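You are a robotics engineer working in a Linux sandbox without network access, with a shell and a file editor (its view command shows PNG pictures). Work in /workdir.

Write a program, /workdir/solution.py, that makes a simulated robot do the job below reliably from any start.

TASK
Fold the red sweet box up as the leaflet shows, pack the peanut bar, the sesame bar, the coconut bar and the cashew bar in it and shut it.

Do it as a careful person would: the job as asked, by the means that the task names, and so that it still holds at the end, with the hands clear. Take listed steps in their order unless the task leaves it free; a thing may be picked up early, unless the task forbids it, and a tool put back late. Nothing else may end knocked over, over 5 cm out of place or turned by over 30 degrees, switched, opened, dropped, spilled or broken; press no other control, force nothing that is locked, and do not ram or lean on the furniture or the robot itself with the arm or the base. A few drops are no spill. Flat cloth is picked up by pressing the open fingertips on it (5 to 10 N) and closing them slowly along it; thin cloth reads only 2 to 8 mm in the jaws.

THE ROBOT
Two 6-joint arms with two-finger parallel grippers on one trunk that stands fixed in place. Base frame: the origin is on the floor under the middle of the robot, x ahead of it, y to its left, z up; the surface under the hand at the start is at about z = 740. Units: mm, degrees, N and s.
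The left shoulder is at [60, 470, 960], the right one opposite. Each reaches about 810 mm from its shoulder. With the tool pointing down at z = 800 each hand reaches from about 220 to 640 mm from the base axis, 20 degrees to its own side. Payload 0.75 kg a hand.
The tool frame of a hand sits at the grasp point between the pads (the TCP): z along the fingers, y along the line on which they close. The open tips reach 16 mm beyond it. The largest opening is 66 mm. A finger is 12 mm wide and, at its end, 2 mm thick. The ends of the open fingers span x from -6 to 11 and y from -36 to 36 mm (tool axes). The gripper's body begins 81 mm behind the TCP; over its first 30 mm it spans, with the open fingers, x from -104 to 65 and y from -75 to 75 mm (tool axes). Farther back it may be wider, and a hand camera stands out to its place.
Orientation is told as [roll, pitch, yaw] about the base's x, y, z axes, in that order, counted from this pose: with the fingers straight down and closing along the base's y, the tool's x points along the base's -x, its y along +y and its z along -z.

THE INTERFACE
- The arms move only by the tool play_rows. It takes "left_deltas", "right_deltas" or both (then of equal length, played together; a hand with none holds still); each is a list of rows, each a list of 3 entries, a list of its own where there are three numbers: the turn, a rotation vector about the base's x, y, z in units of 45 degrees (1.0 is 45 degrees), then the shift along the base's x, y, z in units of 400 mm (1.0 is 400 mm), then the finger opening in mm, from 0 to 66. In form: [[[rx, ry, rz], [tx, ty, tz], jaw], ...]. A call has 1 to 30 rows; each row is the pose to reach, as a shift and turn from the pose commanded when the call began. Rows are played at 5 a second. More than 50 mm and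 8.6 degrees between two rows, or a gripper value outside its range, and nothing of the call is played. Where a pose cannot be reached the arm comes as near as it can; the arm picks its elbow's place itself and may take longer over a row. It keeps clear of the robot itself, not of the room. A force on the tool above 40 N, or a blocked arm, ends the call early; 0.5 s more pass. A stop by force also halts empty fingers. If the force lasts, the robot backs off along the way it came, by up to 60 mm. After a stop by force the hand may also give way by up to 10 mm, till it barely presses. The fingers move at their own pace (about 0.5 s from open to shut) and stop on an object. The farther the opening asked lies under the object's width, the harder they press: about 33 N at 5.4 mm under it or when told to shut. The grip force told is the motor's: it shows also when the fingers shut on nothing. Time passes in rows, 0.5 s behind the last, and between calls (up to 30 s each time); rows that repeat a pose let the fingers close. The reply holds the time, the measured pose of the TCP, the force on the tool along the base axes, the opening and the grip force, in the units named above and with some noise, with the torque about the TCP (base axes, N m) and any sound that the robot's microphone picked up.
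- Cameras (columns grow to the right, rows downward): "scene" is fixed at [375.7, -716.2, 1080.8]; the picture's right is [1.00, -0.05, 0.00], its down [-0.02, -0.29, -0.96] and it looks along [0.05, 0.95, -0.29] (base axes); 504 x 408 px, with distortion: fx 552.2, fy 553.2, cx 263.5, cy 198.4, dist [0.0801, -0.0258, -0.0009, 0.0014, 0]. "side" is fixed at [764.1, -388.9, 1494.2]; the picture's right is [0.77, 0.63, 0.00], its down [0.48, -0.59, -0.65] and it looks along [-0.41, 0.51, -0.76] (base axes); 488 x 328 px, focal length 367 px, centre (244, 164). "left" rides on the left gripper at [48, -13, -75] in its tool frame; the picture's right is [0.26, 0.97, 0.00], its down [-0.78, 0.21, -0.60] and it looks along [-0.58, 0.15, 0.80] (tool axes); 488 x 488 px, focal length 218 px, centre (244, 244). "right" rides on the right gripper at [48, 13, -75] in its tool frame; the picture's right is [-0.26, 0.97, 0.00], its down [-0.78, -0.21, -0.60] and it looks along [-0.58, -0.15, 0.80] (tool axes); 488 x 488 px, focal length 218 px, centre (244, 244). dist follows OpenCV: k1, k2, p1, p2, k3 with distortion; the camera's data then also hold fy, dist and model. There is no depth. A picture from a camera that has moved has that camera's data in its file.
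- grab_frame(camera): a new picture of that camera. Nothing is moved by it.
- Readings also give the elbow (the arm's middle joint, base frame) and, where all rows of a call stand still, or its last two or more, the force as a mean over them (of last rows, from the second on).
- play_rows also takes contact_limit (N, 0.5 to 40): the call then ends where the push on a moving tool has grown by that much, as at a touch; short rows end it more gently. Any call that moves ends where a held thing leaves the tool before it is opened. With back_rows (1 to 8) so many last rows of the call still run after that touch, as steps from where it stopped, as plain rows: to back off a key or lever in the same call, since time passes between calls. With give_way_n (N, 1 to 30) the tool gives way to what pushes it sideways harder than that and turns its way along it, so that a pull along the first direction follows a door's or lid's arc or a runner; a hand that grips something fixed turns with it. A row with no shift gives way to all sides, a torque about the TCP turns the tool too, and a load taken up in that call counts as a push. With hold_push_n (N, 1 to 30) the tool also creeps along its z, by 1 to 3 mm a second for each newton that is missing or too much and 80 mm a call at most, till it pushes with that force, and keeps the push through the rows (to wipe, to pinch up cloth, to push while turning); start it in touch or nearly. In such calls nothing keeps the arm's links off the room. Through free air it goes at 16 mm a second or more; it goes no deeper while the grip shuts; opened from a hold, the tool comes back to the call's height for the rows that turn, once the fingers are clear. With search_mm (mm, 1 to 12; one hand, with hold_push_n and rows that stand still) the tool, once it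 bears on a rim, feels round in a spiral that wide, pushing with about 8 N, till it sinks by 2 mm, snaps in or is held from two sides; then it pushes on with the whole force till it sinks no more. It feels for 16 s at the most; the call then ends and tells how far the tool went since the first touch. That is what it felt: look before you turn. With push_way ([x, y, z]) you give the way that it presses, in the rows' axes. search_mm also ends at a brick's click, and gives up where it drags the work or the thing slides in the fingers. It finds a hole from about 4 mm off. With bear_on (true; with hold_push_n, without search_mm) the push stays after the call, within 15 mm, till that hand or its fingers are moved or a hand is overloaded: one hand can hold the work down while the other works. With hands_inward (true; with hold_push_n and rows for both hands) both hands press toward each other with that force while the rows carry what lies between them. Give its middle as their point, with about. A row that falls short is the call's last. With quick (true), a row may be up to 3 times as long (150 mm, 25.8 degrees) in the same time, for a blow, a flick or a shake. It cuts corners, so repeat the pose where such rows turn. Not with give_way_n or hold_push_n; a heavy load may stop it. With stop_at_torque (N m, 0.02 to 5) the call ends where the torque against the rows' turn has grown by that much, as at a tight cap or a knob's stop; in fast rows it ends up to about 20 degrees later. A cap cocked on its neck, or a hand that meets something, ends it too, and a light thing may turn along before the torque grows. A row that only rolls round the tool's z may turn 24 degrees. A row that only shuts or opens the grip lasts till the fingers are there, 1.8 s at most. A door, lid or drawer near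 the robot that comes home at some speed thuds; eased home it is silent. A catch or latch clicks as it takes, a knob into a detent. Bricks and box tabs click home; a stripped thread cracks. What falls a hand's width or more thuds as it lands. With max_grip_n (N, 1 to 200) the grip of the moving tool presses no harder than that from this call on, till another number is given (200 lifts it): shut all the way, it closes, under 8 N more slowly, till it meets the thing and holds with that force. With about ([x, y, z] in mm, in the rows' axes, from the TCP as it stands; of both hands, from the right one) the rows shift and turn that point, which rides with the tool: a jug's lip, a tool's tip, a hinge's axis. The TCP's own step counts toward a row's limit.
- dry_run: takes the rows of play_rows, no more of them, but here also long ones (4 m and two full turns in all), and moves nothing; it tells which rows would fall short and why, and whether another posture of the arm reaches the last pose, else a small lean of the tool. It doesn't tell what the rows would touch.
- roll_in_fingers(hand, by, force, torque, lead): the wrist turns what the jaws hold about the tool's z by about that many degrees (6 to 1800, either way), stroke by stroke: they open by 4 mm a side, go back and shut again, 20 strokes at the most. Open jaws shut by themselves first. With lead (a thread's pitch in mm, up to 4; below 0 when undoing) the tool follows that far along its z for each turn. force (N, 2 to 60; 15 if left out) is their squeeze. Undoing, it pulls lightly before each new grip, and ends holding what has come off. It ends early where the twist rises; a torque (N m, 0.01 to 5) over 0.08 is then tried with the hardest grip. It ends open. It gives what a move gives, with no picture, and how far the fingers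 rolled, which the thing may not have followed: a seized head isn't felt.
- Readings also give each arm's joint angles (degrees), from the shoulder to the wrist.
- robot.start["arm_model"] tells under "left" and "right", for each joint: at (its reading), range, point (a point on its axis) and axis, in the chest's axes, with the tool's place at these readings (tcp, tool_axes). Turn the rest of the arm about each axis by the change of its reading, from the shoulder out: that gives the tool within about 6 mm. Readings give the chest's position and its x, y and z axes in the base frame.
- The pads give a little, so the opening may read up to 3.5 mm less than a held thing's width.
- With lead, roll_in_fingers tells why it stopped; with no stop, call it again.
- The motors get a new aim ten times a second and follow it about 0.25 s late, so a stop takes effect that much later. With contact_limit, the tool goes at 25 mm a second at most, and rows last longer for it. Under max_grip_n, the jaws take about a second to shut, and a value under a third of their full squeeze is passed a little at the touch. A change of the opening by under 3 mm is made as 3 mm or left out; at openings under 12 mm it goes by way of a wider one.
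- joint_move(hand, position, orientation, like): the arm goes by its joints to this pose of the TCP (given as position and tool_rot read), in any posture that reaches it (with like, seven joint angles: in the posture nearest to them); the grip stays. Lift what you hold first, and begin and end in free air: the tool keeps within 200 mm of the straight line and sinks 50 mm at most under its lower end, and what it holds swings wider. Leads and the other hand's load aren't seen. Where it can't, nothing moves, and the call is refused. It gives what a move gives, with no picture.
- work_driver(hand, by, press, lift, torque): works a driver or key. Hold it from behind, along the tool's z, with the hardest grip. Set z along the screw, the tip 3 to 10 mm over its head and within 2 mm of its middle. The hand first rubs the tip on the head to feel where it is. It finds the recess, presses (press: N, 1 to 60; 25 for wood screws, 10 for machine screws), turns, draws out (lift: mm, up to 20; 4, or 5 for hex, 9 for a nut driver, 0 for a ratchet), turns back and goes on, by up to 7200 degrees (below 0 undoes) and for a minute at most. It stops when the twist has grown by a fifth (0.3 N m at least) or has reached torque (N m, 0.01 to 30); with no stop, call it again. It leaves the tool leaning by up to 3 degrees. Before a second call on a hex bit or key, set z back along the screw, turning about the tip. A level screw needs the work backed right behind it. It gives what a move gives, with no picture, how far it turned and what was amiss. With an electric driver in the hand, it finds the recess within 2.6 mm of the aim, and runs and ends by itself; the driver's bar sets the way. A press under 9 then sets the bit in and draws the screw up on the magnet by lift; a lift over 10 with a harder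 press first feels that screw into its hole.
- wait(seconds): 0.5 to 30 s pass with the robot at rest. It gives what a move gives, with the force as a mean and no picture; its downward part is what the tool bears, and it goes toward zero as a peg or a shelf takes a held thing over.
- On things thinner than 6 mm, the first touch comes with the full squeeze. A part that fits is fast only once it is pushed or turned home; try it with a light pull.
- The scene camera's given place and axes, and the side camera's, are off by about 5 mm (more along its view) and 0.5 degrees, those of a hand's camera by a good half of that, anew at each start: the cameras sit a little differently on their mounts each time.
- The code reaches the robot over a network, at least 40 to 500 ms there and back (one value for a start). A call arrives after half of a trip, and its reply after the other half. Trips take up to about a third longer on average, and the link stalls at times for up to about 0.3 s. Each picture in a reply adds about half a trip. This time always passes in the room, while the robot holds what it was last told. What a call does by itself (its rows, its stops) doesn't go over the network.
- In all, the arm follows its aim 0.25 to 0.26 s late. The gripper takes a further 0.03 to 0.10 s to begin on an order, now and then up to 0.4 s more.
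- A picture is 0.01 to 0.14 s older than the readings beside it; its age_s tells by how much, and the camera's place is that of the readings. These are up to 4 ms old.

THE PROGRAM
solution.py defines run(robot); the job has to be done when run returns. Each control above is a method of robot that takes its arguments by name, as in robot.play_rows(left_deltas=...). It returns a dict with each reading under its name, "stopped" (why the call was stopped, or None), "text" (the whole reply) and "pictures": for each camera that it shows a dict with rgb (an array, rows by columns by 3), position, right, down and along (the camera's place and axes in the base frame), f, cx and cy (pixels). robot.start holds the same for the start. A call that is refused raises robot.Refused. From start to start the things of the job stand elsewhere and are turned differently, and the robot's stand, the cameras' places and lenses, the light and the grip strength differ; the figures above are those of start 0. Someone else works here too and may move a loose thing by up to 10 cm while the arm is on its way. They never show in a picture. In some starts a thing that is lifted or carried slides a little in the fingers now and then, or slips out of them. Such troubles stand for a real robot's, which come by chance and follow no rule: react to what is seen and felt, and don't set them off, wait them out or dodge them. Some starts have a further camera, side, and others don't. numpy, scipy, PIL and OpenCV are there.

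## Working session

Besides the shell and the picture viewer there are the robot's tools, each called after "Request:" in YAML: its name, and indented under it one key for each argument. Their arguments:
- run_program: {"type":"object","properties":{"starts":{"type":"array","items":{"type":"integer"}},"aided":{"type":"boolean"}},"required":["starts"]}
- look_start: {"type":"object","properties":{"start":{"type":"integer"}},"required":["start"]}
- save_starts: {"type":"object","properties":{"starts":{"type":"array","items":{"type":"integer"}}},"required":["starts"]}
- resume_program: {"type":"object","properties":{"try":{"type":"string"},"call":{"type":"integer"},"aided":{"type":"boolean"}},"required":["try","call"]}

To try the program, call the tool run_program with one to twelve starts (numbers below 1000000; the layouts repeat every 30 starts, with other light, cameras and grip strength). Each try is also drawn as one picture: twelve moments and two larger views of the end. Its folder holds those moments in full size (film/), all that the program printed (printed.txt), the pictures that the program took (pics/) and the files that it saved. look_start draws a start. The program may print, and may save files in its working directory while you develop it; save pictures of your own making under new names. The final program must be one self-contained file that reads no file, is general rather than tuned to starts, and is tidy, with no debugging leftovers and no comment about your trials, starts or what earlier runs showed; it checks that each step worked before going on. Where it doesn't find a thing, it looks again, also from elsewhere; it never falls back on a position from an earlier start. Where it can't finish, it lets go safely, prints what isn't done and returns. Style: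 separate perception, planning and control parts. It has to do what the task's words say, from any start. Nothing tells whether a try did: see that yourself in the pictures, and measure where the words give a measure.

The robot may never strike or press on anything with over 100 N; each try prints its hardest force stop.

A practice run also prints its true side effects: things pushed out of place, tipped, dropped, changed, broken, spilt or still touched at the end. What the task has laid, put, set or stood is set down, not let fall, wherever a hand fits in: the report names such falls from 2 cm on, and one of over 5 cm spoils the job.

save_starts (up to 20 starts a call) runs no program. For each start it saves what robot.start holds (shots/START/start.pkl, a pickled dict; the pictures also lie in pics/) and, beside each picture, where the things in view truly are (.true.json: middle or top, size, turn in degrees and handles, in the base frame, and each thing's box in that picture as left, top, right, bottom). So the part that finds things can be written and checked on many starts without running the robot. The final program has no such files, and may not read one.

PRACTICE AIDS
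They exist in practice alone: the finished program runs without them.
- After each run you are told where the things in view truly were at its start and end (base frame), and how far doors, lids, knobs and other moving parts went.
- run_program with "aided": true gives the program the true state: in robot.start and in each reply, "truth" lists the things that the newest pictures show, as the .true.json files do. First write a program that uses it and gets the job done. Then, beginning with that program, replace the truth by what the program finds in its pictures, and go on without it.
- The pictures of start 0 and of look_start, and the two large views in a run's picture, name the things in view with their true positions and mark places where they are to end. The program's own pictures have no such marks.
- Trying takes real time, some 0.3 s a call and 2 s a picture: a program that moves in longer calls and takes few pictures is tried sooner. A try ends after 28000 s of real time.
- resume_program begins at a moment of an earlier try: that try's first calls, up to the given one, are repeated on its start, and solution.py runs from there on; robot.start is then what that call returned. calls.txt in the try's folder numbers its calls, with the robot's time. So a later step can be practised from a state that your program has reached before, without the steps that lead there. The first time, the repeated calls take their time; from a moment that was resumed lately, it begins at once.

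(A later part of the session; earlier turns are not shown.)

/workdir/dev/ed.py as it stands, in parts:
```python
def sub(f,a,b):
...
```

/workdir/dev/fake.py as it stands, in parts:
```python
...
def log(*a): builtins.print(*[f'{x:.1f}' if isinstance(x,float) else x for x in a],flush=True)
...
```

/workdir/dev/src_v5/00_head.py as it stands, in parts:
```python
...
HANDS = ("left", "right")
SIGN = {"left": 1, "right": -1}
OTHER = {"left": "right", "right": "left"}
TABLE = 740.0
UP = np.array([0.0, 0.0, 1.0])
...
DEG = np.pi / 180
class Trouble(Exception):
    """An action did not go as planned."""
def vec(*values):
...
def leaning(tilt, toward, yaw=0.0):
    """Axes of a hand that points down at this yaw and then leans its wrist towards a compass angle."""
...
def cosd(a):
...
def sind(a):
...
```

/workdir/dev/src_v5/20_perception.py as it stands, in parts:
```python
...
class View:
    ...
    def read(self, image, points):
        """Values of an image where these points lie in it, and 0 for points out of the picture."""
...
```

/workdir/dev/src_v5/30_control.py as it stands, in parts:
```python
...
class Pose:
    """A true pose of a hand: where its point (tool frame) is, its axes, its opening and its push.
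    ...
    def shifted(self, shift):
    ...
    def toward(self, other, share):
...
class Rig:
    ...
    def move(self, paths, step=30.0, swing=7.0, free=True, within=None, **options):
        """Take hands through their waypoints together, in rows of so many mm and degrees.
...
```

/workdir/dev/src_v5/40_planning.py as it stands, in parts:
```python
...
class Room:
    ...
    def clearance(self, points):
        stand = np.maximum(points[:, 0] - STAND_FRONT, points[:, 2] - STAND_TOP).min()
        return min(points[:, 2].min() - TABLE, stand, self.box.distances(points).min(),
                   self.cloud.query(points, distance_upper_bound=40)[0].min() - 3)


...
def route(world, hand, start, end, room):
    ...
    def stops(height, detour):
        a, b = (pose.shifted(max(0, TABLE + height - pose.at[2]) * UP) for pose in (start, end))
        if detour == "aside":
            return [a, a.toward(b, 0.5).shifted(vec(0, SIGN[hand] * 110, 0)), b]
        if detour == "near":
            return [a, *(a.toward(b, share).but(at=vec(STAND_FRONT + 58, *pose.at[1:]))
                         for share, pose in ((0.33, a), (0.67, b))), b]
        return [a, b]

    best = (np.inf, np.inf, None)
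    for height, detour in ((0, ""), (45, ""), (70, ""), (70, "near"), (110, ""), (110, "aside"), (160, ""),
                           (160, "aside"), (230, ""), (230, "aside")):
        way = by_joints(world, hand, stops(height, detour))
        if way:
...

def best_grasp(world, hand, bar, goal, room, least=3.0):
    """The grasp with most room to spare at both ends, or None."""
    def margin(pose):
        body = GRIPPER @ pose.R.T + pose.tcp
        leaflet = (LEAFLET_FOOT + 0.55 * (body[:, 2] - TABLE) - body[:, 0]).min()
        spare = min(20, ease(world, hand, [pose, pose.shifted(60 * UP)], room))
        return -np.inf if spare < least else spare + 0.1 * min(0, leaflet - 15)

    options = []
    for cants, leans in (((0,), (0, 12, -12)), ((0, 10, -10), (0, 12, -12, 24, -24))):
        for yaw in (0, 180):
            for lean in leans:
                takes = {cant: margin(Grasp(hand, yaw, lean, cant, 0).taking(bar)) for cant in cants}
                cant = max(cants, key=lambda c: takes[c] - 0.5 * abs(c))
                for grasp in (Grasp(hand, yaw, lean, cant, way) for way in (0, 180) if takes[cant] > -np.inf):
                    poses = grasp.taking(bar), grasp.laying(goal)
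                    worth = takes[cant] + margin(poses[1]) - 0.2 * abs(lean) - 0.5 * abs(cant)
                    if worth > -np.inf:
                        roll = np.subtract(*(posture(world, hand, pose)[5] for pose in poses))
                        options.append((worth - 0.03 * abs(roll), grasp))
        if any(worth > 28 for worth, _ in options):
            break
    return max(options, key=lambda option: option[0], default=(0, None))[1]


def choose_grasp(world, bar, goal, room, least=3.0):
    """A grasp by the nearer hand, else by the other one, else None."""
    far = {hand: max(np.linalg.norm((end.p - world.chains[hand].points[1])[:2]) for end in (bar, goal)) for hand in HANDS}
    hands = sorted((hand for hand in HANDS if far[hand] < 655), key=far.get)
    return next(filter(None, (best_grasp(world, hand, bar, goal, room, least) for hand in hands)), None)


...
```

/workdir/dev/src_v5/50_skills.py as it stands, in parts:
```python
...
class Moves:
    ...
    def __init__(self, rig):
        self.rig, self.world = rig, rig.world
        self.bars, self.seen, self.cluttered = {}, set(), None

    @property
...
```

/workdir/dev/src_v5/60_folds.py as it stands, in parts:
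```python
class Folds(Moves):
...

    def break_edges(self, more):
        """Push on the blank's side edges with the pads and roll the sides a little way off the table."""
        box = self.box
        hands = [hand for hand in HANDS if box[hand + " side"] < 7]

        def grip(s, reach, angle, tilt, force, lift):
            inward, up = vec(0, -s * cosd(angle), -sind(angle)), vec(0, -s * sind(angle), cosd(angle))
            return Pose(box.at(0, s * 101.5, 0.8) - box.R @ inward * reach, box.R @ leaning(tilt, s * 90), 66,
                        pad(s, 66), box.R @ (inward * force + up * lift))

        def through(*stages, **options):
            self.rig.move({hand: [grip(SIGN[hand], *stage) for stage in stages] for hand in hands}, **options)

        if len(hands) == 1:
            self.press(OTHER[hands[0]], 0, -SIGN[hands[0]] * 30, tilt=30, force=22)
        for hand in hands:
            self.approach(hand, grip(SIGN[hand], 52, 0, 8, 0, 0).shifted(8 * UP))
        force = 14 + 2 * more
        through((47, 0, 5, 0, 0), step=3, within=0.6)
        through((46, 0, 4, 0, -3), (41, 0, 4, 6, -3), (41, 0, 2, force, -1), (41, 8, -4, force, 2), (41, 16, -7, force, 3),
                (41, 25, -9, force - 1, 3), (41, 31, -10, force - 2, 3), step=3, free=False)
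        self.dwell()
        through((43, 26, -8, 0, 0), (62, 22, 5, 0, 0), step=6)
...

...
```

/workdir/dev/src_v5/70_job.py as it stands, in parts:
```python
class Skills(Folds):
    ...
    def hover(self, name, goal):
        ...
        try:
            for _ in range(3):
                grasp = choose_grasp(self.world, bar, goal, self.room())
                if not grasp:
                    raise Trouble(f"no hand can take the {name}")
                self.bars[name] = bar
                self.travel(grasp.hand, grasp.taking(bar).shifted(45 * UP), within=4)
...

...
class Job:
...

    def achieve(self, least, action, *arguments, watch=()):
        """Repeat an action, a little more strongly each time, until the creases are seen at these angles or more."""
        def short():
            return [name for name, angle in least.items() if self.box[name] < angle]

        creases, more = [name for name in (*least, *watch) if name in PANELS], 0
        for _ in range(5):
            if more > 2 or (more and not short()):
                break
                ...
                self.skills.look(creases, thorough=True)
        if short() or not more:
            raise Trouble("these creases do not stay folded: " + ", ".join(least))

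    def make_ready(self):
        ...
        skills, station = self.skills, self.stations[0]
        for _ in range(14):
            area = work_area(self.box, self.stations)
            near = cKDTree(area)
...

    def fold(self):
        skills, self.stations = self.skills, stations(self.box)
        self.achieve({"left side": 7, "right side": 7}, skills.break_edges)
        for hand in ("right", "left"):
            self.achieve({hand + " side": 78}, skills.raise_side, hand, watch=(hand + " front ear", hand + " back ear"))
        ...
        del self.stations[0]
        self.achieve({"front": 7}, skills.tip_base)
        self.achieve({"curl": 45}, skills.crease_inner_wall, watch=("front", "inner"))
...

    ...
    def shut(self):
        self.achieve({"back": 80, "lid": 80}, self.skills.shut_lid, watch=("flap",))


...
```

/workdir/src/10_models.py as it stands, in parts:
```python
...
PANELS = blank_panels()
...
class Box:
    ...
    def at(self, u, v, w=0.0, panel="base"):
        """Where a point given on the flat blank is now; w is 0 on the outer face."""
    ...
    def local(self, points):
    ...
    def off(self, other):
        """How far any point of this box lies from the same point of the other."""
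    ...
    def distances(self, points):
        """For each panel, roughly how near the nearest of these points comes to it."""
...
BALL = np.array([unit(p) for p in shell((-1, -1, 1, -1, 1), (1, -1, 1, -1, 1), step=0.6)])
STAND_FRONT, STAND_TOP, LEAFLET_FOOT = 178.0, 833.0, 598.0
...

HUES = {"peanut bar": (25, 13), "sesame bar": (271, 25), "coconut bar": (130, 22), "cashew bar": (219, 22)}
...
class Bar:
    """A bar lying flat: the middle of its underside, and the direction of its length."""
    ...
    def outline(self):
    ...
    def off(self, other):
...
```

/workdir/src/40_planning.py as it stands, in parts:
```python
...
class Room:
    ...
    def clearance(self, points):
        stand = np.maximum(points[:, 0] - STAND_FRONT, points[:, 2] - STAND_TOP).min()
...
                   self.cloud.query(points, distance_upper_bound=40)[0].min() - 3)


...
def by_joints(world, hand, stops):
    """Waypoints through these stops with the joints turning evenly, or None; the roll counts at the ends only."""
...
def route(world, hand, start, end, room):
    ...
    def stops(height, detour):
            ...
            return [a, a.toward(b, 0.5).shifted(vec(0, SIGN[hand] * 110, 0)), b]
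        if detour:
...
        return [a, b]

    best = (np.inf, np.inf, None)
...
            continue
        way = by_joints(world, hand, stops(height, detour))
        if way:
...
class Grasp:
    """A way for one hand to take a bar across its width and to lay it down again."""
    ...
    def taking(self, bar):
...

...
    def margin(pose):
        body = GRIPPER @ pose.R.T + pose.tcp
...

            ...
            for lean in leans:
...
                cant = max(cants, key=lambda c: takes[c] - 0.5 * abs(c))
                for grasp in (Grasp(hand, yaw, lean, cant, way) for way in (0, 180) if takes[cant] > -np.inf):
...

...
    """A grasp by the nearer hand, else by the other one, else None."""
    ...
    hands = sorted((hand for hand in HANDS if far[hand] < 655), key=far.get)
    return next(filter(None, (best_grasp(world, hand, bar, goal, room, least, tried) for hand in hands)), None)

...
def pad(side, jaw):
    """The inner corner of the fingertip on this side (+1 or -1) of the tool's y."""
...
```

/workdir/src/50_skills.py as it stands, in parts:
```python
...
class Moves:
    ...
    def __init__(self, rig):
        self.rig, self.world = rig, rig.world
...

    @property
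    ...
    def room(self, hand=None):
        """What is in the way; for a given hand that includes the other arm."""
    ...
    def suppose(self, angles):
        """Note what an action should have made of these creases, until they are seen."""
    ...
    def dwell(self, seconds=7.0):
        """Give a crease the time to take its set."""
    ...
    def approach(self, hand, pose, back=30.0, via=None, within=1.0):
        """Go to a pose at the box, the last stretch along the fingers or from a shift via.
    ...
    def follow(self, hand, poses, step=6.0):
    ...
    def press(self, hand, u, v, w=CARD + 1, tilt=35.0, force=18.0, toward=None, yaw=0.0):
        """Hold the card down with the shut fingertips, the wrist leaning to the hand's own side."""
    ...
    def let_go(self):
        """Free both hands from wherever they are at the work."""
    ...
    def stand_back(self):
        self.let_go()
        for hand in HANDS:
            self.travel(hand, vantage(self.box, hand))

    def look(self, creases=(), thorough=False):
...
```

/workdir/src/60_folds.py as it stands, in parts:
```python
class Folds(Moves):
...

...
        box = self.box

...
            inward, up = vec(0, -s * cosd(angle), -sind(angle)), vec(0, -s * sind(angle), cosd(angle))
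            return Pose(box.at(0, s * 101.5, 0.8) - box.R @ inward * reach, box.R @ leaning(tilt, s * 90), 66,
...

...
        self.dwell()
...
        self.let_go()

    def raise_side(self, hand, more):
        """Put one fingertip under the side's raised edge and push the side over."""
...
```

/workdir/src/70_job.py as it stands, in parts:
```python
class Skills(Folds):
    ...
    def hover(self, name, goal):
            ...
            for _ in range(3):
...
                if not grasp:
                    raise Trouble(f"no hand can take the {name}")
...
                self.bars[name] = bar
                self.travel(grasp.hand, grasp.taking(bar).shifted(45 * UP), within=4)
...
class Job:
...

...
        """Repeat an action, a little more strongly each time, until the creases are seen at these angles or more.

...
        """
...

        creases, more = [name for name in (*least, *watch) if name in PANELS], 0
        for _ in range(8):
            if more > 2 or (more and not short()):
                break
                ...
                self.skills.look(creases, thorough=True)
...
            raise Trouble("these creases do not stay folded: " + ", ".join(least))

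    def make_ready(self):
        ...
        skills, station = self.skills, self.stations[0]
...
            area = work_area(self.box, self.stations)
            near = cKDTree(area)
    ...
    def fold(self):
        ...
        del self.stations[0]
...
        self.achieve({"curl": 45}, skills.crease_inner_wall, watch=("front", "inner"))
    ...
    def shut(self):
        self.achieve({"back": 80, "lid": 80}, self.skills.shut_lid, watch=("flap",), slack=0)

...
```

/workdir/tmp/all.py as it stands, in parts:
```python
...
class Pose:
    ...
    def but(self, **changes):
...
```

```bash
cd /workdir; cat dev/ed.py; python3 - <<'E'
exec(open('dev/ed.py').read())
import re
sub('src/10_models.py','STAND_FRONT, STAND_TOP, LEAFLET_FOOT = 178.0, 833.0, 598.0\n',
 'STAND_FRONT, STAND_TOP, LEAFLET_FOOT = 178.0, 833.0, 598.0\nSHOULDER, SHOULDER_RADIUS = vec(60, 470), 103.0\n')
sub('src/40_planning.py','''        return min(points[:, 2].min() - TABLE, stand, self.box.distances(points).min(),
''','''        shoulder = np.linalg.norm(np.abs(points[:, :2]) - SHOULDER, axis=1).min() - SHOULDER_RADIUS
        return min(points[:, 2].min() - TABLE, stand, shoulder, self.box.distances(points).min(),
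''')
sub('src/40_planning.py','''        if detour == "near":
            return [a, *(a.toward(b, share).but(at=vec(STAND_FRONT + 58, *pose.at[1:]))
                         for share, pose in ((0.33, a), (0.67, b))), b]
        return [a, b]

    best = (np.inf, np.inf, None)
    for height, detour in ((0, ""), (45, ""), (70, ""), (70, "near"), (110, ""), (110, "aside"), (160, ""),
                           (160, "aside"), (230, ""), (230, "aside")):
''','''        if detour:
            x = STAND_FRONT + 58 if detour == "near" else min(room.box.p[0] + 175, LEAFLET_FOOT - 70)
            return [a, *(a.toward(b, k / 3).but(at=vec(x, *pose.at[1:])) for k, pose in ((1, a), (2, b))), b]
        return [a, b]

    best = (np.inf, np.inf, None)
    for height, detour in ((0, ""), (45, ""), (70, ""), (70, "near"), (70, "far"), (110, ""), (110, "aside"),
                           (160, ""), (160, "aside"), (230, ""), (230, "aside")):
        if detour == "far" and end.load is None:
            continue
''')
sub('src/40_planning.py','''def best_grasp(world, hand, bar, goal, room, least=3.0):
    """The grasp with most room to spare at both ends, or None."""
''','''def best_grasp(world, hand, bar, goal, room, least=3.0, tried=()):
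    """The grasp with most room to spare at both ends, or None; one that takes the bar as was tried counts less."""
''')
sub('src/40_planning.py','''                takes = {cant: margin(Grasp(hand, yaw, lean, cant, 0).taking(bar)) for cant in cants}
''','''                takes = {cant: Grasp(hand, yaw, lean, cant, 0).taking(bar) for cant in cants}
                takes = {cant: margin(pose) - 12 * sum(pose.off(old) < 16 for old in tried)
                         for cant, pose in takes.items()}
''')
sub('src/40_planning.py','''def choose_grasp(world, bar, goal, room, least=3.0):''','''def choose_grasp(world, bar, goal, room, least=3.0, tried=()):''')
sub('src/40_planning.py','''best_grasp(world, hand, bar, goal, room, least) for hand''','''best_grasp(world, hand, bar, goal, room, least, tried) for hand''')
sub('src/70_job.py','''                grasp = choose_grasp(self.world, bar, goal, self.room())
                if not grasp:
                    raise Trouble(f"no hand can take the {name}")
''','''                grasp = choose_grasp(self.world, bar, goal, self.room(), tried=self.tried)
                if not grasp:
                    raise Trouble(f"no hand can take the {name}")
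                self.tried.append(grasp.taking(bar))
''')
sub('src/50_skills.py','''        self.bars, self.seen, self.cluttered = {}, set(), None
''','''        self.bars, self.seen, self.cluttered, self.tried = {}, set(), None, []
''')
s=open('src/60_folds.py').read()
a=s.index('    def break_edges'); b=s.index('    def raise_side')
s=s[:a]+'''    def break_edge(self, hand, more):
        """Push on the edge of a side with a pad and roll the side a little way off the table."""
        s, force = SIGN[hand], 17 + 2 * more
        self.press(OTHER[hand], 0, -s * 55, tilt=30, force=24)
        box = self.box

        def grip(reach, angle, tilt, push=0, lift=0):
            inward, up = vec(0, -s * cosd(angle), -sind(angle)), vec(0, -s * sind(angle), cosd(angle))
            return Pose(box.at(0, s * 101.5, 0.8) - box.R @ inward * reach, box.R @ leaning(tilt, s * 90), 66,
                        pad(s, 66), box.R @ (inward * push + up * lift))

        self.approach(hand, grip(52, 0, 8).shifted(8 * UP))
        self.rig.move({hand: grip(47, 0, 5)}, 3, within=0.6)
        stages = (0, 2, -1), (8, -4, 2), (16, -7, 3), (24, -11, 3), (30, -13, 3)
        self.follow(hand, [grip(46, 0, 4, 0, -3), grip(41, 0, 4, 6, -3)]
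                    + [grip(41, angle, tilt, force, lift) for angle, tilt, lift in stages], step=3)
        self.dwell()
        self.rig.move({hand: [grip(43, 26, -9), grip(62, 22, 5)]}, 6)
        self.suppose({hand + " side": 14})
        self.let_go()

'''+s[b:]
open('src/60_folds.py','w').write(s)
sub('src/70_job.py','''        self.achieve({"left side": 7, "right side": 7}, skills.break_edges)
''','''        for hand in HANDS:
            self.achieve({hand + " side": 10}, skills.break_edge, hand)
''')
sub('src/70_job.py','self.achieve({"front": 7}, skills.tip_base)','self.achieve({"front": 13}, skills.tip_base)')
sub('src/70_job.py','''    def achieve(self, least, action, *arguments, watch=()):
        """Repeat an action, a little more strongly each time, until the creases are seen at these angles or more."""
        def short():
            return [name for name, angle in least.items() if self.box[name] < angle]

        creases, more = [name for name in (*least, *watch) if name in PANELS], 0
        for _ in range(5):
''','''    def achieve(self, least, action, *arguments, watch=(), slack=5):
        """Repeat an action, a little more strongly each time, until the creases are seen at these angles or more.

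        After the strongest action they may lack slack degrees.
        """
        def short(by=0):
            return any(self.box[name] < angle - by for name, angle in least.items())

        creases, more = [name for name in (*least, *watch) if name in PANELS], 0
        for _ in range(8):
''')
sub('src/70_job.py','        if short() or not more:\n','        if short(slack) or not more:\n')
sub('src/70_job.py','self.skills.shut_lid, watch=("flap",))','self.skills.shut_lid, watch=("flap",), slack=0)')
sub('src/70_job.py','        for _ in range(14):\n            area','        for _ in range(24):\n            area')
E
cat fk.sh; cat dev/fake.py | cut -c1-240
```

```text
def sub(f,a,b):
    f='/workdir/'+f; s=open(f).read(); assert s.count(a)==1,(f,a,s.count(a)); open(f,'w').write(s.replace(a,b))
#!/bin/bash
export OMP_NUM_THREADS=1 OPENBLAS_NUM_THREADS=1; cd /workdir
(python3 dev/fake.py $1 ${@:3} > tmp/f1.txt 2>&1 &  python3 dev/fake.py $2 ${@:3} > tmp/f2.txt 2>&1; wait); python3 dev/fsum.py tmp/f1.txt tmp/f2.txt
"""python3 dev/fake.py starts [render] [v] [stop=k]: the whole program on a kinematic stand-in"""
exec(open('/workdir/dev/util.py').read())
import builtins
exec(compile(open('/workdir/dev/dbg.py').read(),'dbg','exec')); exec(open('/workdir/dev/render.py').read())
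def log(*a): builtins.print(*[f'{x:.1f}' if isinstance(x,float) else x for x in a],flush=True)
CK=None; D.save=False; D.verbose=False; RENDER='render' in sys.argv
for a in sys.argv:
    if a.startswith('stop='): D.stop_at=int(a[5:])
Arm.give=lambda *a:2*np.eye(3); Arm.WEIGHT=0; Arm.FRICTION=np.zeros(6); Arm.STIFFNESS=np.ones(6)*1e9; Arm.learn=lambda *a:None
def mirror_box(b):
    s=b.state.copy(); s[[1,3,5]]*=-1
    return Box(s).folded({swap(n):b[n] for n in list(PANELS)[1:]})
def mirror_bar(b): return Bar(*FLIP*b.p,-b.yaw)
class Fake:
    class Refused(Exception): pass
    def __init__(s,n):
        d,s.ch,_,T=start_views(n); s.d=d; s.rows=0; s.t=0; s.pics=0; rng=np.random.default_rng(n); b=T['red sweet box']
        s.W=World(s.ch)
        if RENDER: s.W.x[:42]=rng.normal(size=42)*np.sqrt(np.diag(s.W.cov))[:42]*float(os.environ.get("ERR",1))
        s.box=FLAT.moved(b['centre'][0]-3,b['centre'][1],wrap(b['yaw']+90)); s.bars={k:Bar(*T[k]['centre'][:2],TABLE,T[k]['yaw']) for k in HUES}
        s.y0=s.box.p[1]; s.q={h:c.at.copy() for h,c in s.ch.items()}; s.cmd={h:c.pose(c.at) for h,c in s.ch.items()}; s.gap={h:66. for h in HANDS}; s.held={}
        s.start={**d,**s.reply()}
        s.start['pictures']={c:s.picture(c) for c in ('scene',*HANDS)} if RENDER else d['pictures']
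    def reply(s):
        r=dict(stopped=None,text='time_s',time_s=s.t,pictures={})
        for h in HANDS:
            p,R=s.ch[h].pose(s.q[h]); r.update({h+'_position':list(p),h+'_tool_rot':list(Rotation.from_matrix(R@DOWNWARD.T).as_euler('xyz',degrees=True)),h+'_force':[0,0,0],h+'_torque':[0,0,0],h+'_joint angles':list(np.insert(s.q[h],2,0)),h
        r['truth']=[dict(name=n,now=s.box[n]) for n in list(PANELS)[1:]]+[dict(name='red sweet box',centre=s.box.p,yaw=s.box.yaw-90)]+[dict(name=n,centre=b.p,yaw=b.yaw) for n,b in s.bars.items()]
        return r
    def picture(s,c):
        s.pics+=1; told=hand_pic(c,*s.ch[c].pose(s.q[c])) if c in HANDS else s.d['pictures'][c]
        if not RENDER: return dict(told,rgb=np.zeros((16,16,3),np.uint8))
        v=View(c,told); v.q=s.q.get(c); s.W.place(v)
        parts=[p for h in HANDS for p in s.W.parts(h,s.q[h],s.gap[h])[:2 if h==c else None]]
        return dict(told,rgb=render(dict(told,position=v.eye,right=v.R[:,0],down=v.R[:,1],along=v.R[:,2]),s.box,s.bars,parts)['rgb'])
    def grab_frame(s,camera): s.t+=.4; return dict(s.reply(),pictures={camera:s.picture(camera)})
    def wait(s,seconds): s.t+=seconds; return s.reply()
    def play_rows(s,max_grip_n=None,**a):
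        n={len(v) for v in a.values()}; assert len(n)==1 and 0<max(n)<=30,n; s.rows+=max(n); s.t+=max(n)/5+.9; json.dumps(a)
        for h in HANDS:
            p0,R0=pp,Rp=s.cmd[h]
            for r,t,j in a.get(h+'_deltas',[]):
                p,R=p0+400*vec(*t),turn(45*vec(*r))@R0; s.q[h],miss=s.ch[h].solve(p,R,s.q[h]); assert 0<=j<=66,j; assert miss<4,miss
                assert np.linalg.norm(p-pp)<49.5 and np.linalg.norm(turn_of(R@Rp.T))<8.55
                pp,Rp=s.cmd[h]=p,R; P,A=s.W.tool(h,s.q[h])
                if h not in s.held and j<BAR[1]<s.gap[h]:
                    for k,b in s.bars.items():
                        if np.linalg.norm(P+A@TIP-b.p-7*UP)<14: s.held[h]=k,(b.p-P)@A,A.T@b.R
                if h in s.held:
                    k,o,M=s.held[h]; M=A@M; b=s.bars[k]=Bar(*P+A@o,np.arctan2(M[1,0],M[0,0])/DEG)
                    if j>BAR[1]+3: del s.held[h]; log('   laid',k,b.p,round(b.yaw),'in box',s.box.local(b.p)); b.p[2]=TABLE+CARD*(abs(s.box.local(b.p)[:2])<(60,100)).all()
                s.gap[h]=33 if h in s.held else j
        return s.reply()
def mine(): return mirror_box(F.box) if D.mirrored else F.box
def set_mine(b): F.box=mirror_box(b) if D.mirrored else b
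def my_bars(): return {n:mirror_bar(b) if D.mirrored else Bar(*b.p,b.yaw) for n,b in F.bars.items()}
@around(Moves,'suppose')
def _(go,S,angles): go(); set_mine(mine().folded({n:a+(np.random.normal()*1.5 if RENDER and a<80 else 0) for n,a in angles.items()}))
@around(World,'assume')
def _(go,W,box,names=(),shift=5):
    go()
    if traceback.extract_stack(limit=4)[-3].name in('drag','carry'): set_mine(mine().moved(*box.state[[0,1,5]]))
@around(Rig,'_play')
def _(go,rig,rows,free,options): check_rows(rig,rows,free); return go()
def calibrated(S):
    out=[]
    for h in HANDS:
        H=OTHER[h] if D.mirrored else h; f=FLIP if D.mirrored else 1
        for P in (Pose(S.box.at(0,0,0),leaning(40,SIGN[h]*90)),Pose(S.box.at(0,SIGN[h]*100,20),leaning(0,0,90))):
            q=posture(S.world,h,P)
            if q is not None: p,R=F.W.tool(H,q); out.append(np.round(mine().local(f*(p+R@TIP))-S.box.local(P.at),1))
    log('  tip errors',*out)
D.calibrated=calibrated
if not RENDER:
    def oracle(W,*a,**k): W.x[W.PART['box']]=mine().state; D.matches=99; return 99
    World.update=World.absorb=oracle
    def displaced(*a): return None
    def search_place(b,v): return b
    World.align=lambda *a:None
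    def find_blank(views): return [mine() if D.job else F.box]
    def find_bar(views,name,near=None,least=0): return my_bars()[name]
    def bare_table(views,P,middle):
        END={0:275,1:275,3:275,4:325,5:325,6:227,7:275,8:275,9:227,10:380,11:275,12:325,13:325,14:375,15:325,16:275,17:430,18:275,19:227,20:380,21:275,22:430,23:325,24:227,25:325,26:325,27:325,28:227,29:325,2:380}
        NEAR={17:258,5:231,6:225,7:220,11:222,12:225,13:225}; y=P[...,1]*(-1 if D.mirrored else 1)
        b=mine(); ok=(y>-END[n%30])&(y<750-END[n%30])&(P[...,0]>NEAR.get(n%30,208))&(P[...,0]<600)
        return ok&(cKDTree(np.vstack([b.rim(),patch(-140,240,-85,85)@b.R.T+b.p]+[x.outline() for x in my_bars().values()])).query(P)[0]>9)
    if 'v' not in sys.argv: compare=lambda *a:None
for n in map(int,sys.argv[1].split(',')):
    log('######## start',n); D.k=0; D.job=None; D.mirrored=False; D.t0=time.process_time(); F=Fake(n); run(F); log('rows',F.rows,'pictures',F.pics)
```

```bash
cd /workdir; python3 - <<'E'
exec(open('dev/ed.py').read())
sub('dev/fake.py',"b=s.bars[k]=Bar(*P+A@o,np.arctan2(M[1,0],M[0,0])/DEG)\n","b=s.bars[k]=Bar(*P+A@o,np.arctan2(M[1,0],M[0,0])/DEG); s.high=max(getattr(s,'high',0),b.p[2]-TABLE)\n")
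sub('dev/fake.py',"log('   laid',k,b.p,round(b.yaw),'in box',s.box.local(b.p));","log('   laid',k,b.p,round(b.yaw),'in box',s.box.local(b.p),'HIGH',round(s.high)); s.high=0;")
E
cat dev/fsum.py; timeout 570 ./fk.sh 0,1,2,3,4,5,6,7,8,9,10,11,12,13,14 15,16,17,18,19,20,21,22,23,24,25,26,27,28,29 | cut -c1-200 | tail -70; grep -ho "HIGH [0-9]*" tmp/f1.txt tmp/f2.txt | awk '{print int($2/10)*10}' | sort -n | uniq -c
```

```text
import re,sys,collections
t=''.join(open(f).read() for f in sys.argv[1:]); W=collections.defaultdict(list)
for part in t.split('######## start ')[1:]:
    n=part.split()[0]; st=''
    for l in part.split('\n'):
        if '>>' in l: st=l.split('>> ')[1].split()[0]
        m=re.match(r"\s+\? call \d+ (\[.*?\])(.*)",l)
        if m:
            for h,d in re.findall(r"(left|right) (\{.*?\})",m[2]):
                for k,v in eval(d).items(): W[(st,eval(m[1])[-1],h,k)].append((v,n))
    print(n,'p',part.count('>> park'),'drags',part.count('>> drag'),'carry',part.count('>> carry'),re.findall(r'END.*',part),list(dict.fromkeys(l[6:90] for l in part.split('\n') if l.startswith('PRINT') and 'folded, packed' not in l))[:2],part.count('Traceback')*'TRACEBACK')
for k,v in sorted(W.items()): print(k,len({n for _,n in v}),'starts; worst',sorted(set(v))[:3])
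0 p 3 drags 1 carry 2 ['END n=624 t=1348 cpu=28'] [] 
1 p 2 drags 1 carry 2 ['END n=606 t=1316 cpu=29'] [] 
2 p 2 drags 1 carry 2 ['END n=604 t=1311 cpu=28'] [] 
3 p 3 drags 1 carry 2 ['END n=624 t=1349 cpu=28'] [] 
4 p 2 drags 1 carry 2 ['END n=607 t=1319 cpu=29'] [] 
5 p 3 drags 1 carry 2 ['END n=622 t=1340 cpu=31'] [] 
6 p 2 drags 1 carry 2 ['END n=605 t=1314 cpu=27'] [] 
7 p 3 drags 1 carry 2 ['END n=623 t=1343 cpu=29'] [] 
8 p 2 drags 2 carry 2 ['END n=624 t=1347 cpu=27'] [] 
9 p 2 drags 1 carry 2 ['END n=607 t=1325 cpu=27'] [] 
10 p 1 drags 3 carry 2 ['END n=622 t=1343 cpu=26'] [] 
11 p 2 drags 1 carry 2 ['END n=605 t=1312 cpu=26'] [] 
12 p 2 drags 1 carry 2 ['END n=606 t=1312 cpu=28'] [] 
13 p 2 drags 1 carry 2 ['END n=605 t=1312 cpu=27'] [] 
14 p 2 drags 1 carry 2 ['END n=607 t=1318 cpu=26'] [] 
15 p 1 drags 1 carry 2 ['END n=588 t=1285 cpu=27'] [] 
16 p 2 drags 1 carry 2 ['END n=605 t=1309 cpu=29'] [] 
17 p 3 drags 1 carry 2 ['END n=622 t=1337 cpu=30'] [] 
18 p 2 drags 1 carry 2 ['END n=606 t=1313 cpu=26'] [] 
19 p 2 drags 1 carry 2 ['END n=606 t=1318 cpu=28'] [] 
20 p 3 drags 1 carry 2 ['END n=623 t=1340 cpu=30'] [] 
21 p 1 drags 1 carry 2 ['END n=590 t=1298 cpu=25'] [] 
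22 p 3 drags 1 carry 2 ['END n=622 t=1335 cpu=30'] [] 
23 p 2 drags 1 carry 2 ['END n=605 t=1314 cpu=27'] [] 
24 p 3 drags 1 carry 2 ['END n=624 t=1349 cpu=30'] [] 
25 p 2 drags 1 carry 2 ['END n=605 t=1310 cpu=26'] [] 
26 p 2 drags 1 carry 2 ['END n=605 t=1306 cpu=25'] [] 
27 p 2 drags 0 carry 2 ['END n=589 t=1287 cpu=26'] [] 
28 p 3 drags 1 carry 2 ['END n=625 t=1360 cpu=30'] [] 
29 p 2 drags 0 carry 2 ['END n=590 t=1289 cpu=26'] [] 
('lock_front', 'approach', 'left', 'hand') 30 starts; worst [(-2, '0'), (-2, '1'), (-2, '10')]
('lock_front', 'leave', 'left', 'hand') 30 starts; worst [(-13, '0'), (-13, '1'), (-13, '10')]
('move_bar', 'move_bar', 'left', 'bar') 30 starts; worst [(-4, '0'), (-4, '1'), (-4, '10')]
('move_bar', 'move_bar', 'right', 'bar') 30 starts; worst [(-4, '0'), (-4, '1'), (-4, '10')]
('move_bar', 'move_bar', 'right', 'leaflet') 1 starts; worst [(-16, '10')]
('move_bar', 'move_bar', 'right', 'stand') 1 starts; worst [(-1, '11')]
('move_bar', 'travel', 'right', 'stand') 1 starts; worst [(-1, '11')]
('park', 'follow', 'left', 'stand') 2 starts; worst [(-1, '12'), (-1, '7')]
('park', 'lay_down', 'left', 'stand') 2 starts; worst [(-1, '12'), (-1, '7')]
('park', 'move_bar', 'left', 'bar') 27 starts; worst [(-4, '0'), (-4, '1'), (-4, '11')]
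('park', 'move_bar', 'right', 'bar') 21 starts; worst [(-4, '0'), (-4, '10'), (-4, '12')]
     65 20
      1 30
     56 60
      2 70
      2 100
      4 150
      8 160
     10 170
      5 180
     18 220
     12 230
      2 240
      1 250
```

```bash
cd /workdir; cat > tmp/dbgroute.py <<'E'
import sys
sys.argv=['fake','0,13']
src=open('/workdir/dev/fake.py').read()
head,tail=src.split("for n in map(int,sys.argv[1]")
exec(head)
_route=route
def route(world,hand,start,end,room):
    w=_route(world,hand,start,end,room)
    if end.load is not None and max(p.at[2] for p in w)>TABLE+90:
        log('ROUTE',hand,start.at,end.at,'max',max(p.at[2] for p in w)-TABLE)
        a,b=(p.shifted(max(0,TABLE+70-p.at[2])*UP) for p in (start,end)); x=min(room.box.p[0]+175,LEAFLET_FOOT-70)
        way=by_joints(world,hand,[a,*(a.toward(b,k/3).but(at=vec(x,*p.at[1:])) for k,p in ((1,a),(2,b))),b])
        if way:
            for p in way[::2]:
                P=p.outline(); d=room.box.distances(P); log('   ',p.at,round(room.clearance(P)),list(PANELS)[d.argmin()],round(d.min()),'cloud',round(room.cloud.query(P)[0].min()))
    return w
_log=log
def log(*a):
    if str(a[0]).startswith(('ROUTE','   ')) and not str(a[0]).startswith(('   ?','   laid')): _log(*a)
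exec("for n in map(int,sys.argv[1]"+tail)
E
python3 tmp/dbgroute.py 2>&1 | head -70
```

```text
ROUTE right [ 464. -328.  773.] [401.7  -4.  806. ] max 232.8
ROUTE right [ 582. -400.  773.] [278.7 -19.1 806. ] max 230.4
ROUTE right [ 273. -272.  773.] [401.7  -4.  806. ] max 179.8
ROUTE right [ 456. -296.  773.] [278.7 -19.1 806. ] max 232.0
```

```bash
cd /workdir; python3 - <<'E'
exec(open('dev/ed.py').read())
sub('src/40_planning.py','''        if detour:
            x = STAND_FRONT + 58 if detour == "near" else min(room.box.p[0] + 175, LEAFLET_FOOT - 70)
            return [a, *(a.toward(b, k / 3).but(at=vec(x, *pose.at[1:])) for k, pose in ((1, a), (2, b))), b]
''','''        if detour == "near":
            return [a, *(a.toward(b, share).but(at=vec(STAND_FRONT + 58, *pose.at[1:]))
                         for share, pose in ((0.33, a), (0.67, b))), b]
''')
sub('src/40_planning.py','''    for height, detour in ((0, ""), (45, ""), (70, ""), (70, "near"), (70, "far"), (110, ""), (110, "aside"),
                           (160, ""), (160, "aside"), (230, ""), (230, "aside")):
        if detour == "far" and end.load is None:
            continue
''','''    for height, detour in ((0, ""), (45, ""), (70, ""), (70, "near"), (110, ""), (110, "aside"), (160, ""),
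                           (160, "aside"), (190, ""), (230, ""), (230, "aside")):
''')
E
timeout 500 ./fk.sh 0,11,13 8,10,22 | cut -c1-200; ./build.sh "D.override=0; D.verbose=2; D.limit=3600"
```

```text
0 p 3 drags 1 carry 2 ['END n=624 t=1347 cpu=28'] [] 
11 p 2 drags 1 carry 2 ['END n=605 t=1312 cpu=29'] [] 
13 p 2 drags 1 carry 2 ['END n=605 t=1312 cpu=28'] [] 
8 p 2 drags 2 carry 2 ['END n=623 t=1346 cpu=27'] [] 
10 p 1 drags 3 carry 2 ['END n=622 t=1343 cpu=28'] [] 
22 p 3 drags 1 carry 2 ['END n=622 t=1335 cpu=31'] [] 
('lock_front', 'approach', 'left', 'hand') 6 starts; worst [(-2, '0'), (-2, '10'), (-2, '11')]
('lock_front', 'leave', 'left', 'hand') 6 starts; worst [(-13, '0'), (-13, '10'), (-13, '11')]
('move_bar', 'move_bar', 'left', 'bar') 6 starts; worst [(-4, '0'), (-4, '10'), (-4, '11')]
('move_bar', 'move_bar', 'right', 'bar') 6 starts; worst [(-4, '0'), (-4, '10'), (-4, '11')]
('move_bar', 'move_bar', 'right', 'leaflet') 1 starts; worst [(-16, '10')]
('move_bar', 'move_bar', 'right', 'stand') 1 starts; worst [(-1, '11')]
('move_bar', 'travel', 'right', 'stand') 1 starts; worst [(-1, '11')]
('park', 'move_bar', 'left', 'bar') 5 starts; worst [(-4, '0'), (-4, '11'), (-4, '13')]
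('park', 'move_bar', 'right', 'bar') 4 starts; worst [(-4, '0'), (-4, '10'), (-4, '13')]
```

Request:
run_program:
  starts: [41,35,37,60,61,64,68,69,72,75,77,82]
  aided: true

```text
start 41: the program ran to its end; ended at 1631 s after 715 calls; force stops 1, the hardest at 45 N; side effects: none; picture: runs/058_start41/film.png
truly, at the start (base frame, mm): red sweet box middle [350.0, 56.0, 741.0], turned -112.0 degrees; peanut bar middle [228.0, 425.0, 748.0], turned -170.0 degrees; red sweet box inside top [352.0, 55.0, 743.0], turned -112.0 degrees; sesame bar middle [326.0, 358.0, 748.0], turned 85.0 degrees; coconut bar middle [252.0, -176.0, 748.0], turned 35.0 degrees; cashew bar middle [500.0, -181.0, 748.0], turned 161.0 degrees; red sweet box right back ear middle [381.0, -88.0, 741.0], turned to 0.0 degrees (shut 90.0, open 0.0); red sweet box right side middle [304.0, -57.0, 741.0], turned to 0.0 degrees (shut 90.0, open 0.0); red sweet box right lid wing middle [460.0, -110.0, 741.0], turned to 0.0 degrees (shut 90.0, open 0.0); red sweet box back wall middle [427.0, 25.0, 741.0], turned to -0.0 degrees (shut 90.0, open 0.0); red sweet box right front ear middle [226.0, -25.0, 741.0], turned to -0.0 degrees (shut 90.0, open 0.0); red sweet box left front ear middle [318.0, 201.0, 741.0], turned to -0.0 degrees (shut 90.0, open 0.0); red sweet box left side middle [396.0, 169.0, 741.0], turned to 0.0 degrees (shut 90.0, open 0.0); red sweet box lid middle [500.0, -5.0, 741.0], turned to -0.0 degrees (shut 90.0, open 0.0); red sweet box front wall middle [273.0, 88.0, 741.0], turned to -0.0 degrees (shut 90.0, open 0.0); red sweet box wall top middle [251.0, 97.0, 741.0], turned to -0.0 degrees (shut 90.0, open 0.0)
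truly, at the end (base frame, mm): red sweet box middle [350.0, 4.0, 741.0], turned -5.0 degrees; peanut bar middle [416.0, -1.0, 751.0], turned -94.0 degrees; red sweet box inside top [350.0, 6.0, 743.0], turned -5.0 degrees; sesame bar middle [286.0, 18.0, 751.0], turned 80.0 degrees; coconut bar middle [376.0, 7.0, 751.0], turned -93.0 degrees; cashew bar middle [330.0, 2.0, 751.0], turned -96.0 degrees; red sweet box wall top middle [345.0, -55.0, 783.0], turned to 89.4 degrees (shut 90.0, open 0.0); red sweet box front wall middle [345.0, -58.0, 762.0], turned to 89.2 degrees (shut 90.0, open 0.0); red sweet box back wall middle [356.0, 68.0, 762.0], turned to 87.0 degrees (shut 90.0, open 0.0); red sweet box inner wall middle [345.0, -51.0, 763.0], turned to 89.6 degrees (shut 90.0, open 0.0); red sweet box left back ear middle [277.0, 71.0, 762.0], turned to 89.3 degrees (shut 90.0, open 0.0); red sweet box lid flap middle [346.0, -47.0, 762.0], turned to 84.5 degrees (shut 90.0, open 0.0); red sweet box right front ear middle [421.0, -62.0, 762.0], turned to 89.5 degrees (shut 90.0, open 0.0); red sweet box left front ear middle [269.0, -48.0, 762.0], turned to 89.5 degrees (shut 90.0, open 0.0); red sweet box right back ear middle [433.0, 57.0, 762.0], turned to 89.3 degrees (shut 90.0, open 0.0); red sweet box lid middle [351.0, 11.0, 780.0], turned to 94.9 degrees (shut 90.0, open 0.0)
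truly, parts that move: red sweet box right back ear turns from 90 (shut) to 0 (open) degrees: 0 at the start, -22.6 to 135.7 on the way, 89.3 at the end; red sweet box right side turns from 90 (shut) to 0 (open) degrees: 0 at the start, 0 to 144 on the way, 89.4 at the end; red sweet box right lid wing turns from 90 (shut) to 0 (open) degrees: 0 at the start, -0.2 to 159.8 on the way, 90.4 at the end; red sweet box back wall turns from 90 (shut) to 0 (open) degrees: -0 at the start, -0.2 to 90.7 on the way, 87 at the end; red sweet box right front ear turns from 90 (shut) to 0 (open) degrees: -0 at the start, -22.6 to 136.1 on the way, 89.5 at the end; red sweet box left front ear turns from 90 (shut) to 0 (open) degrees: -0 at the start, -26.7 to 135.5 on the way, 89.5 at the end; red sweet box left side turns from 90 (shut) to 0 (open) degrees: 0 at the start, 0 to 145.5 on the way, 89.6 at the end; red sweet box lid turns from 90 (shut) to 0 (open) degrees: -0 at the start, -0.1 to 94.9 on the way, 94.9 at the end

start 35: the program ran to its end; ended at 1248 s after 620 calls; force stops 0; side effects: bar peanut was dropped, not set down; peanut bar was let fall 14 cm into its place; picture: runs/058_start35/film.png
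truly, at the start (base frame, mm): red sweet box middle [342.0, 26.0, 741.0], turned -118.0 degrees; peanut bar middle [287.0, 240.0, 748.0], turned -145.0 degrees; red sweet box inside top [343.0, 25.0, 743.0], turned -118.0 degrees; sesame bar middle [533.0, 224.0, 748.0], turned 130.0 degrees; coconut bar middle [378.0, -285.0, 748.0], turned -30.0 degrees; cashew bar middle [479.0, -199.0, 748.0], turned -173.0 degrees; red sweet box right back ear middle [356.0, -121.0, 741.0], turned to 0.0 degrees (shut 90.0, open 0.0); red sweet box right side middle [284.0, -82.0, 741.0], turned to 0.0 degrees (shut 90.0, open 0.0); red sweet box right lid wing middle [433.0, -151.0, 741.0], turned to 0.0 degrees (shut 90.0, open 0.0); red sweet box back wall middle [415.0, -14.0, 741.0], turned to -0.0 degrees (shut 90.0, open 0.0); red sweet box right front ear middle [209.0, -41.0, 741.0], turned to -0.0 degrees (shut 90.0, open 0.0); red sweet box lid middle [484.0, -51.0, 741.0], turned to -0.0 degrees (shut 90.0, open 0.0); red sweet box left front ear middle [325.0, 174.0, 741.0], turned to -0.0 degrees (shut 90.0, open 0.0); red sweet box front wall middle [269.0, 66.0, 741.0], turned to -0.0 degrees (shut 90.0, open 0.0); red sweet box left side middle [400.0, 133.0, 741.0], turned to 0.0 degrees (shut 90.0, open 0.0); red sweet box wall top middle [248.0, 77.0, 741.0], turned to -0.0 degrees (shut 90.0, open 0.0)
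truly, at the end (base frame, mm): red sweet box middle [337.0, 5.0, 741.0], turned -8.0 degrees; peanut bar middle [275.0, 303.0, 748.0], turned -35.0 degrees; red sweet box inside top [338.0, 7.0, 743.0], turned -8.0 degrees; sesame bar middle [544.0, 241.0, 748.0], turned 150.0 degrees; coconut bar middle [378.0, -285.0, 748.0], turned -30.0 degrees; cashew bar middle [477.0, -225.0, 748.0], turned -150.0 degrees; white dumpling middle [270.0, 412.0, 759.0], turned -51.0 degrees; white dumpling middle [328.0, 414.0, 759.0], turned 52.0 degrees; white dumpling middle [272.0, 469.0, 759.0], turned 51.0 degrees; white dumpling middle [328.0, 471.0, 759.0], turned 12.0 degrees; yellow dumpling middle [386.0, 412.0, 759.0], turned 123.0 degrees; steel tray middle [358.0, 470.0, 746.0], turned -90.0 degrees; white dumpling middle [273.0, 529.0, 759.0], turned 25.0 degrees; red sweet box left lid wing middle [259.0, 140.0, 821.0], turned to 96.7 degrees (shut 90.0, open 0.0); yellow dumpling middle [386.0, 471.0, 759.0], turned -157.0 degrees; white dumpling middle [330.0, 528.0, 759.0], turned -122.0 degrees
truly, parts that move: red sweet box right back ear turns from 90 (shut) to 0 (open) degrees: 0 at the start, -31.8 to 135.7 on the way, 84 at the end; red sweet box right side turns from 90 (shut) to 0 (open) degrees: 0 at the start, 0 to 147.4 on the way, 89.2 at the end; red sweet box right lid wing turns from 90 (shut) to 0 (open) degrees: 0 at the start, -0.4 to 163 on the way, 97.3 at the end; red sweet box back wall turns from 90 (shut) to 0 (open) degrees: -0 at the start, -0.1 to 84.6 on the way, 36.8 at the end; red sweet box right front ear turns from 90 (shut) to 0 (open) degrees: -0 at the start, -31.8 to 136.3 on the way, 89.5 at the end; red sweet box lid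 turns from 90 (shut) to 0 (open) degrees: -0 at the start, -0 to 19.5 on the way, 12.3 at the end; red sweet box left front ear turns from 90 (shut) to 0 (open) degrees: -0 at the start, -44 to 135.5 on the way, 89.5 at the end; red sweet box front wall turns from 90 (shut) to 0 (open) degrees: -0 at the start, -0.1 to 90.7 on the way, 89.3 at the end

start 37: the program ran to its end; ended at 1371 s after 703 calls; force stops 0; side effects: none; picture: runs/058_start37/film.png
truly, at the start (base frame, mm): red sweet box middle [363.0, 121.0, 742.0], turned -109.0 degrees; peanut bar middle [457.0, 369.0, 748.0], turned 82.0 degrees; red sweet box inside top [364.0, 121.0, 743.0], turned -109.0 degrees; sesame bar middle [279.0, 307.0, 748.0], turned -139.0 degrees; coconut bar middle [277.0, -192.0, 748.0], turned -19.0 degrees; cashew bar middle [454.0, -88.0, 748.0], turned -159.0 degrees; red sweet box left front ear middle [321.0, 264.0, 742.0], turned to -0.0 degrees (shut 90.0, open 0.0); red sweet box left side middle [401.0, 237.0, 742.0], turned to -0.0 degrees (shut 90.0, open 0.0); red sweet box right side middle [324.0, 5.0, 742.0], turned to -0.0 degrees (shut 90.0, open 0.0); red sweet box right front ear middle [243.0, 33.0, 742.0], turned to -0.0 degrees (shut 90.0, open 0.0); red sweet box right back ear middle [402.0, -20.0, 742.0], turned to 0.0 degrees (shut 90.0, open 0.0); red sweet box left back ear middle [480.0, 211.0, 742.0], turned to 0.0 degrees (shut 90.0, open 0.0); red sweet box front wall middle [284.0, 148.0, 742.0], turned to -0.1 degrees (shut 90.0, open 0.0); red sweet box wall top middle [261.0, 155.0, 742.0], turned to 0.0 degrees (shut 90.0, open 0.0); red sweet box inner wall middle [239.0, 163.0, 742.0], turned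 to 0.0 degrees (shut 90.0, open 0.0); red sweet box back wall middle [442.0, 95.0, 742.0], turned to -0.0 degrees (shut 90.0, open 0.0)
truly, at the end (base frame, mm): red sweet box middle [337.0, 3.0, 741.0], turned -6.0 degrees; peanut bar middle [405.0, 3.0, 751.0], turned 90.0 degrees; red sweet box inside top [337.0, 5.0, 743.0], turned -6.0 degrees; sesame bar middle [266.0, 14.0, 751.0], turned -101.0 degrees; coconut bar middle [367.0, 5.0, 751.0], turned -89.0 degrees; cashew bar middle [316.0, 5.0, 751.0], turned -96.0 degrees; red sweet box wall top middle [331.0, -56.0, 783.0], turned to 89.7 degrees (shut 90.0, open 0.0); red sweet box front wall middle [331.0, -59.0, 762.0], turned to 89.2 degrees (shut 90.0, open 0.0); red sweet box back wall middle [343.0, 67.0, 762.0], turned to 87.2 degrees (shut 90.0, open 0.0); red sweet box inner wall middle [332.0, -52.0, 762.0], turned to 89.3 degrees (shut 90.0, open 0.0); red sweet box lid flap middle [332.0, -48.0, 763.0], turned to 84.9 degrees (shut 90.0, open 0.0); red sweet box right front ear middle [407.0, -63.0, 762.0], turned to 89.5 degrees (shut 90.0, open 0.0); red sweet box left back ear middle [265.0, 70.0, 762.0], turned to 89.3 degrees (shut 90.0, open 0.0); red sweet box left front ear middle [256.0, -48.0, 762.0], turned to 89.5 degrees (shut 90.0, open 0.0); red sweet box right back ear middle [421.0, 55.0, 762.0], turned to 89.3 degrees (shut 90.0, open 0.0); red sweet box lid middle [338.0, 10.0, 781.0], turned to 94.6 degrees (shut 90.0, open 0.0)
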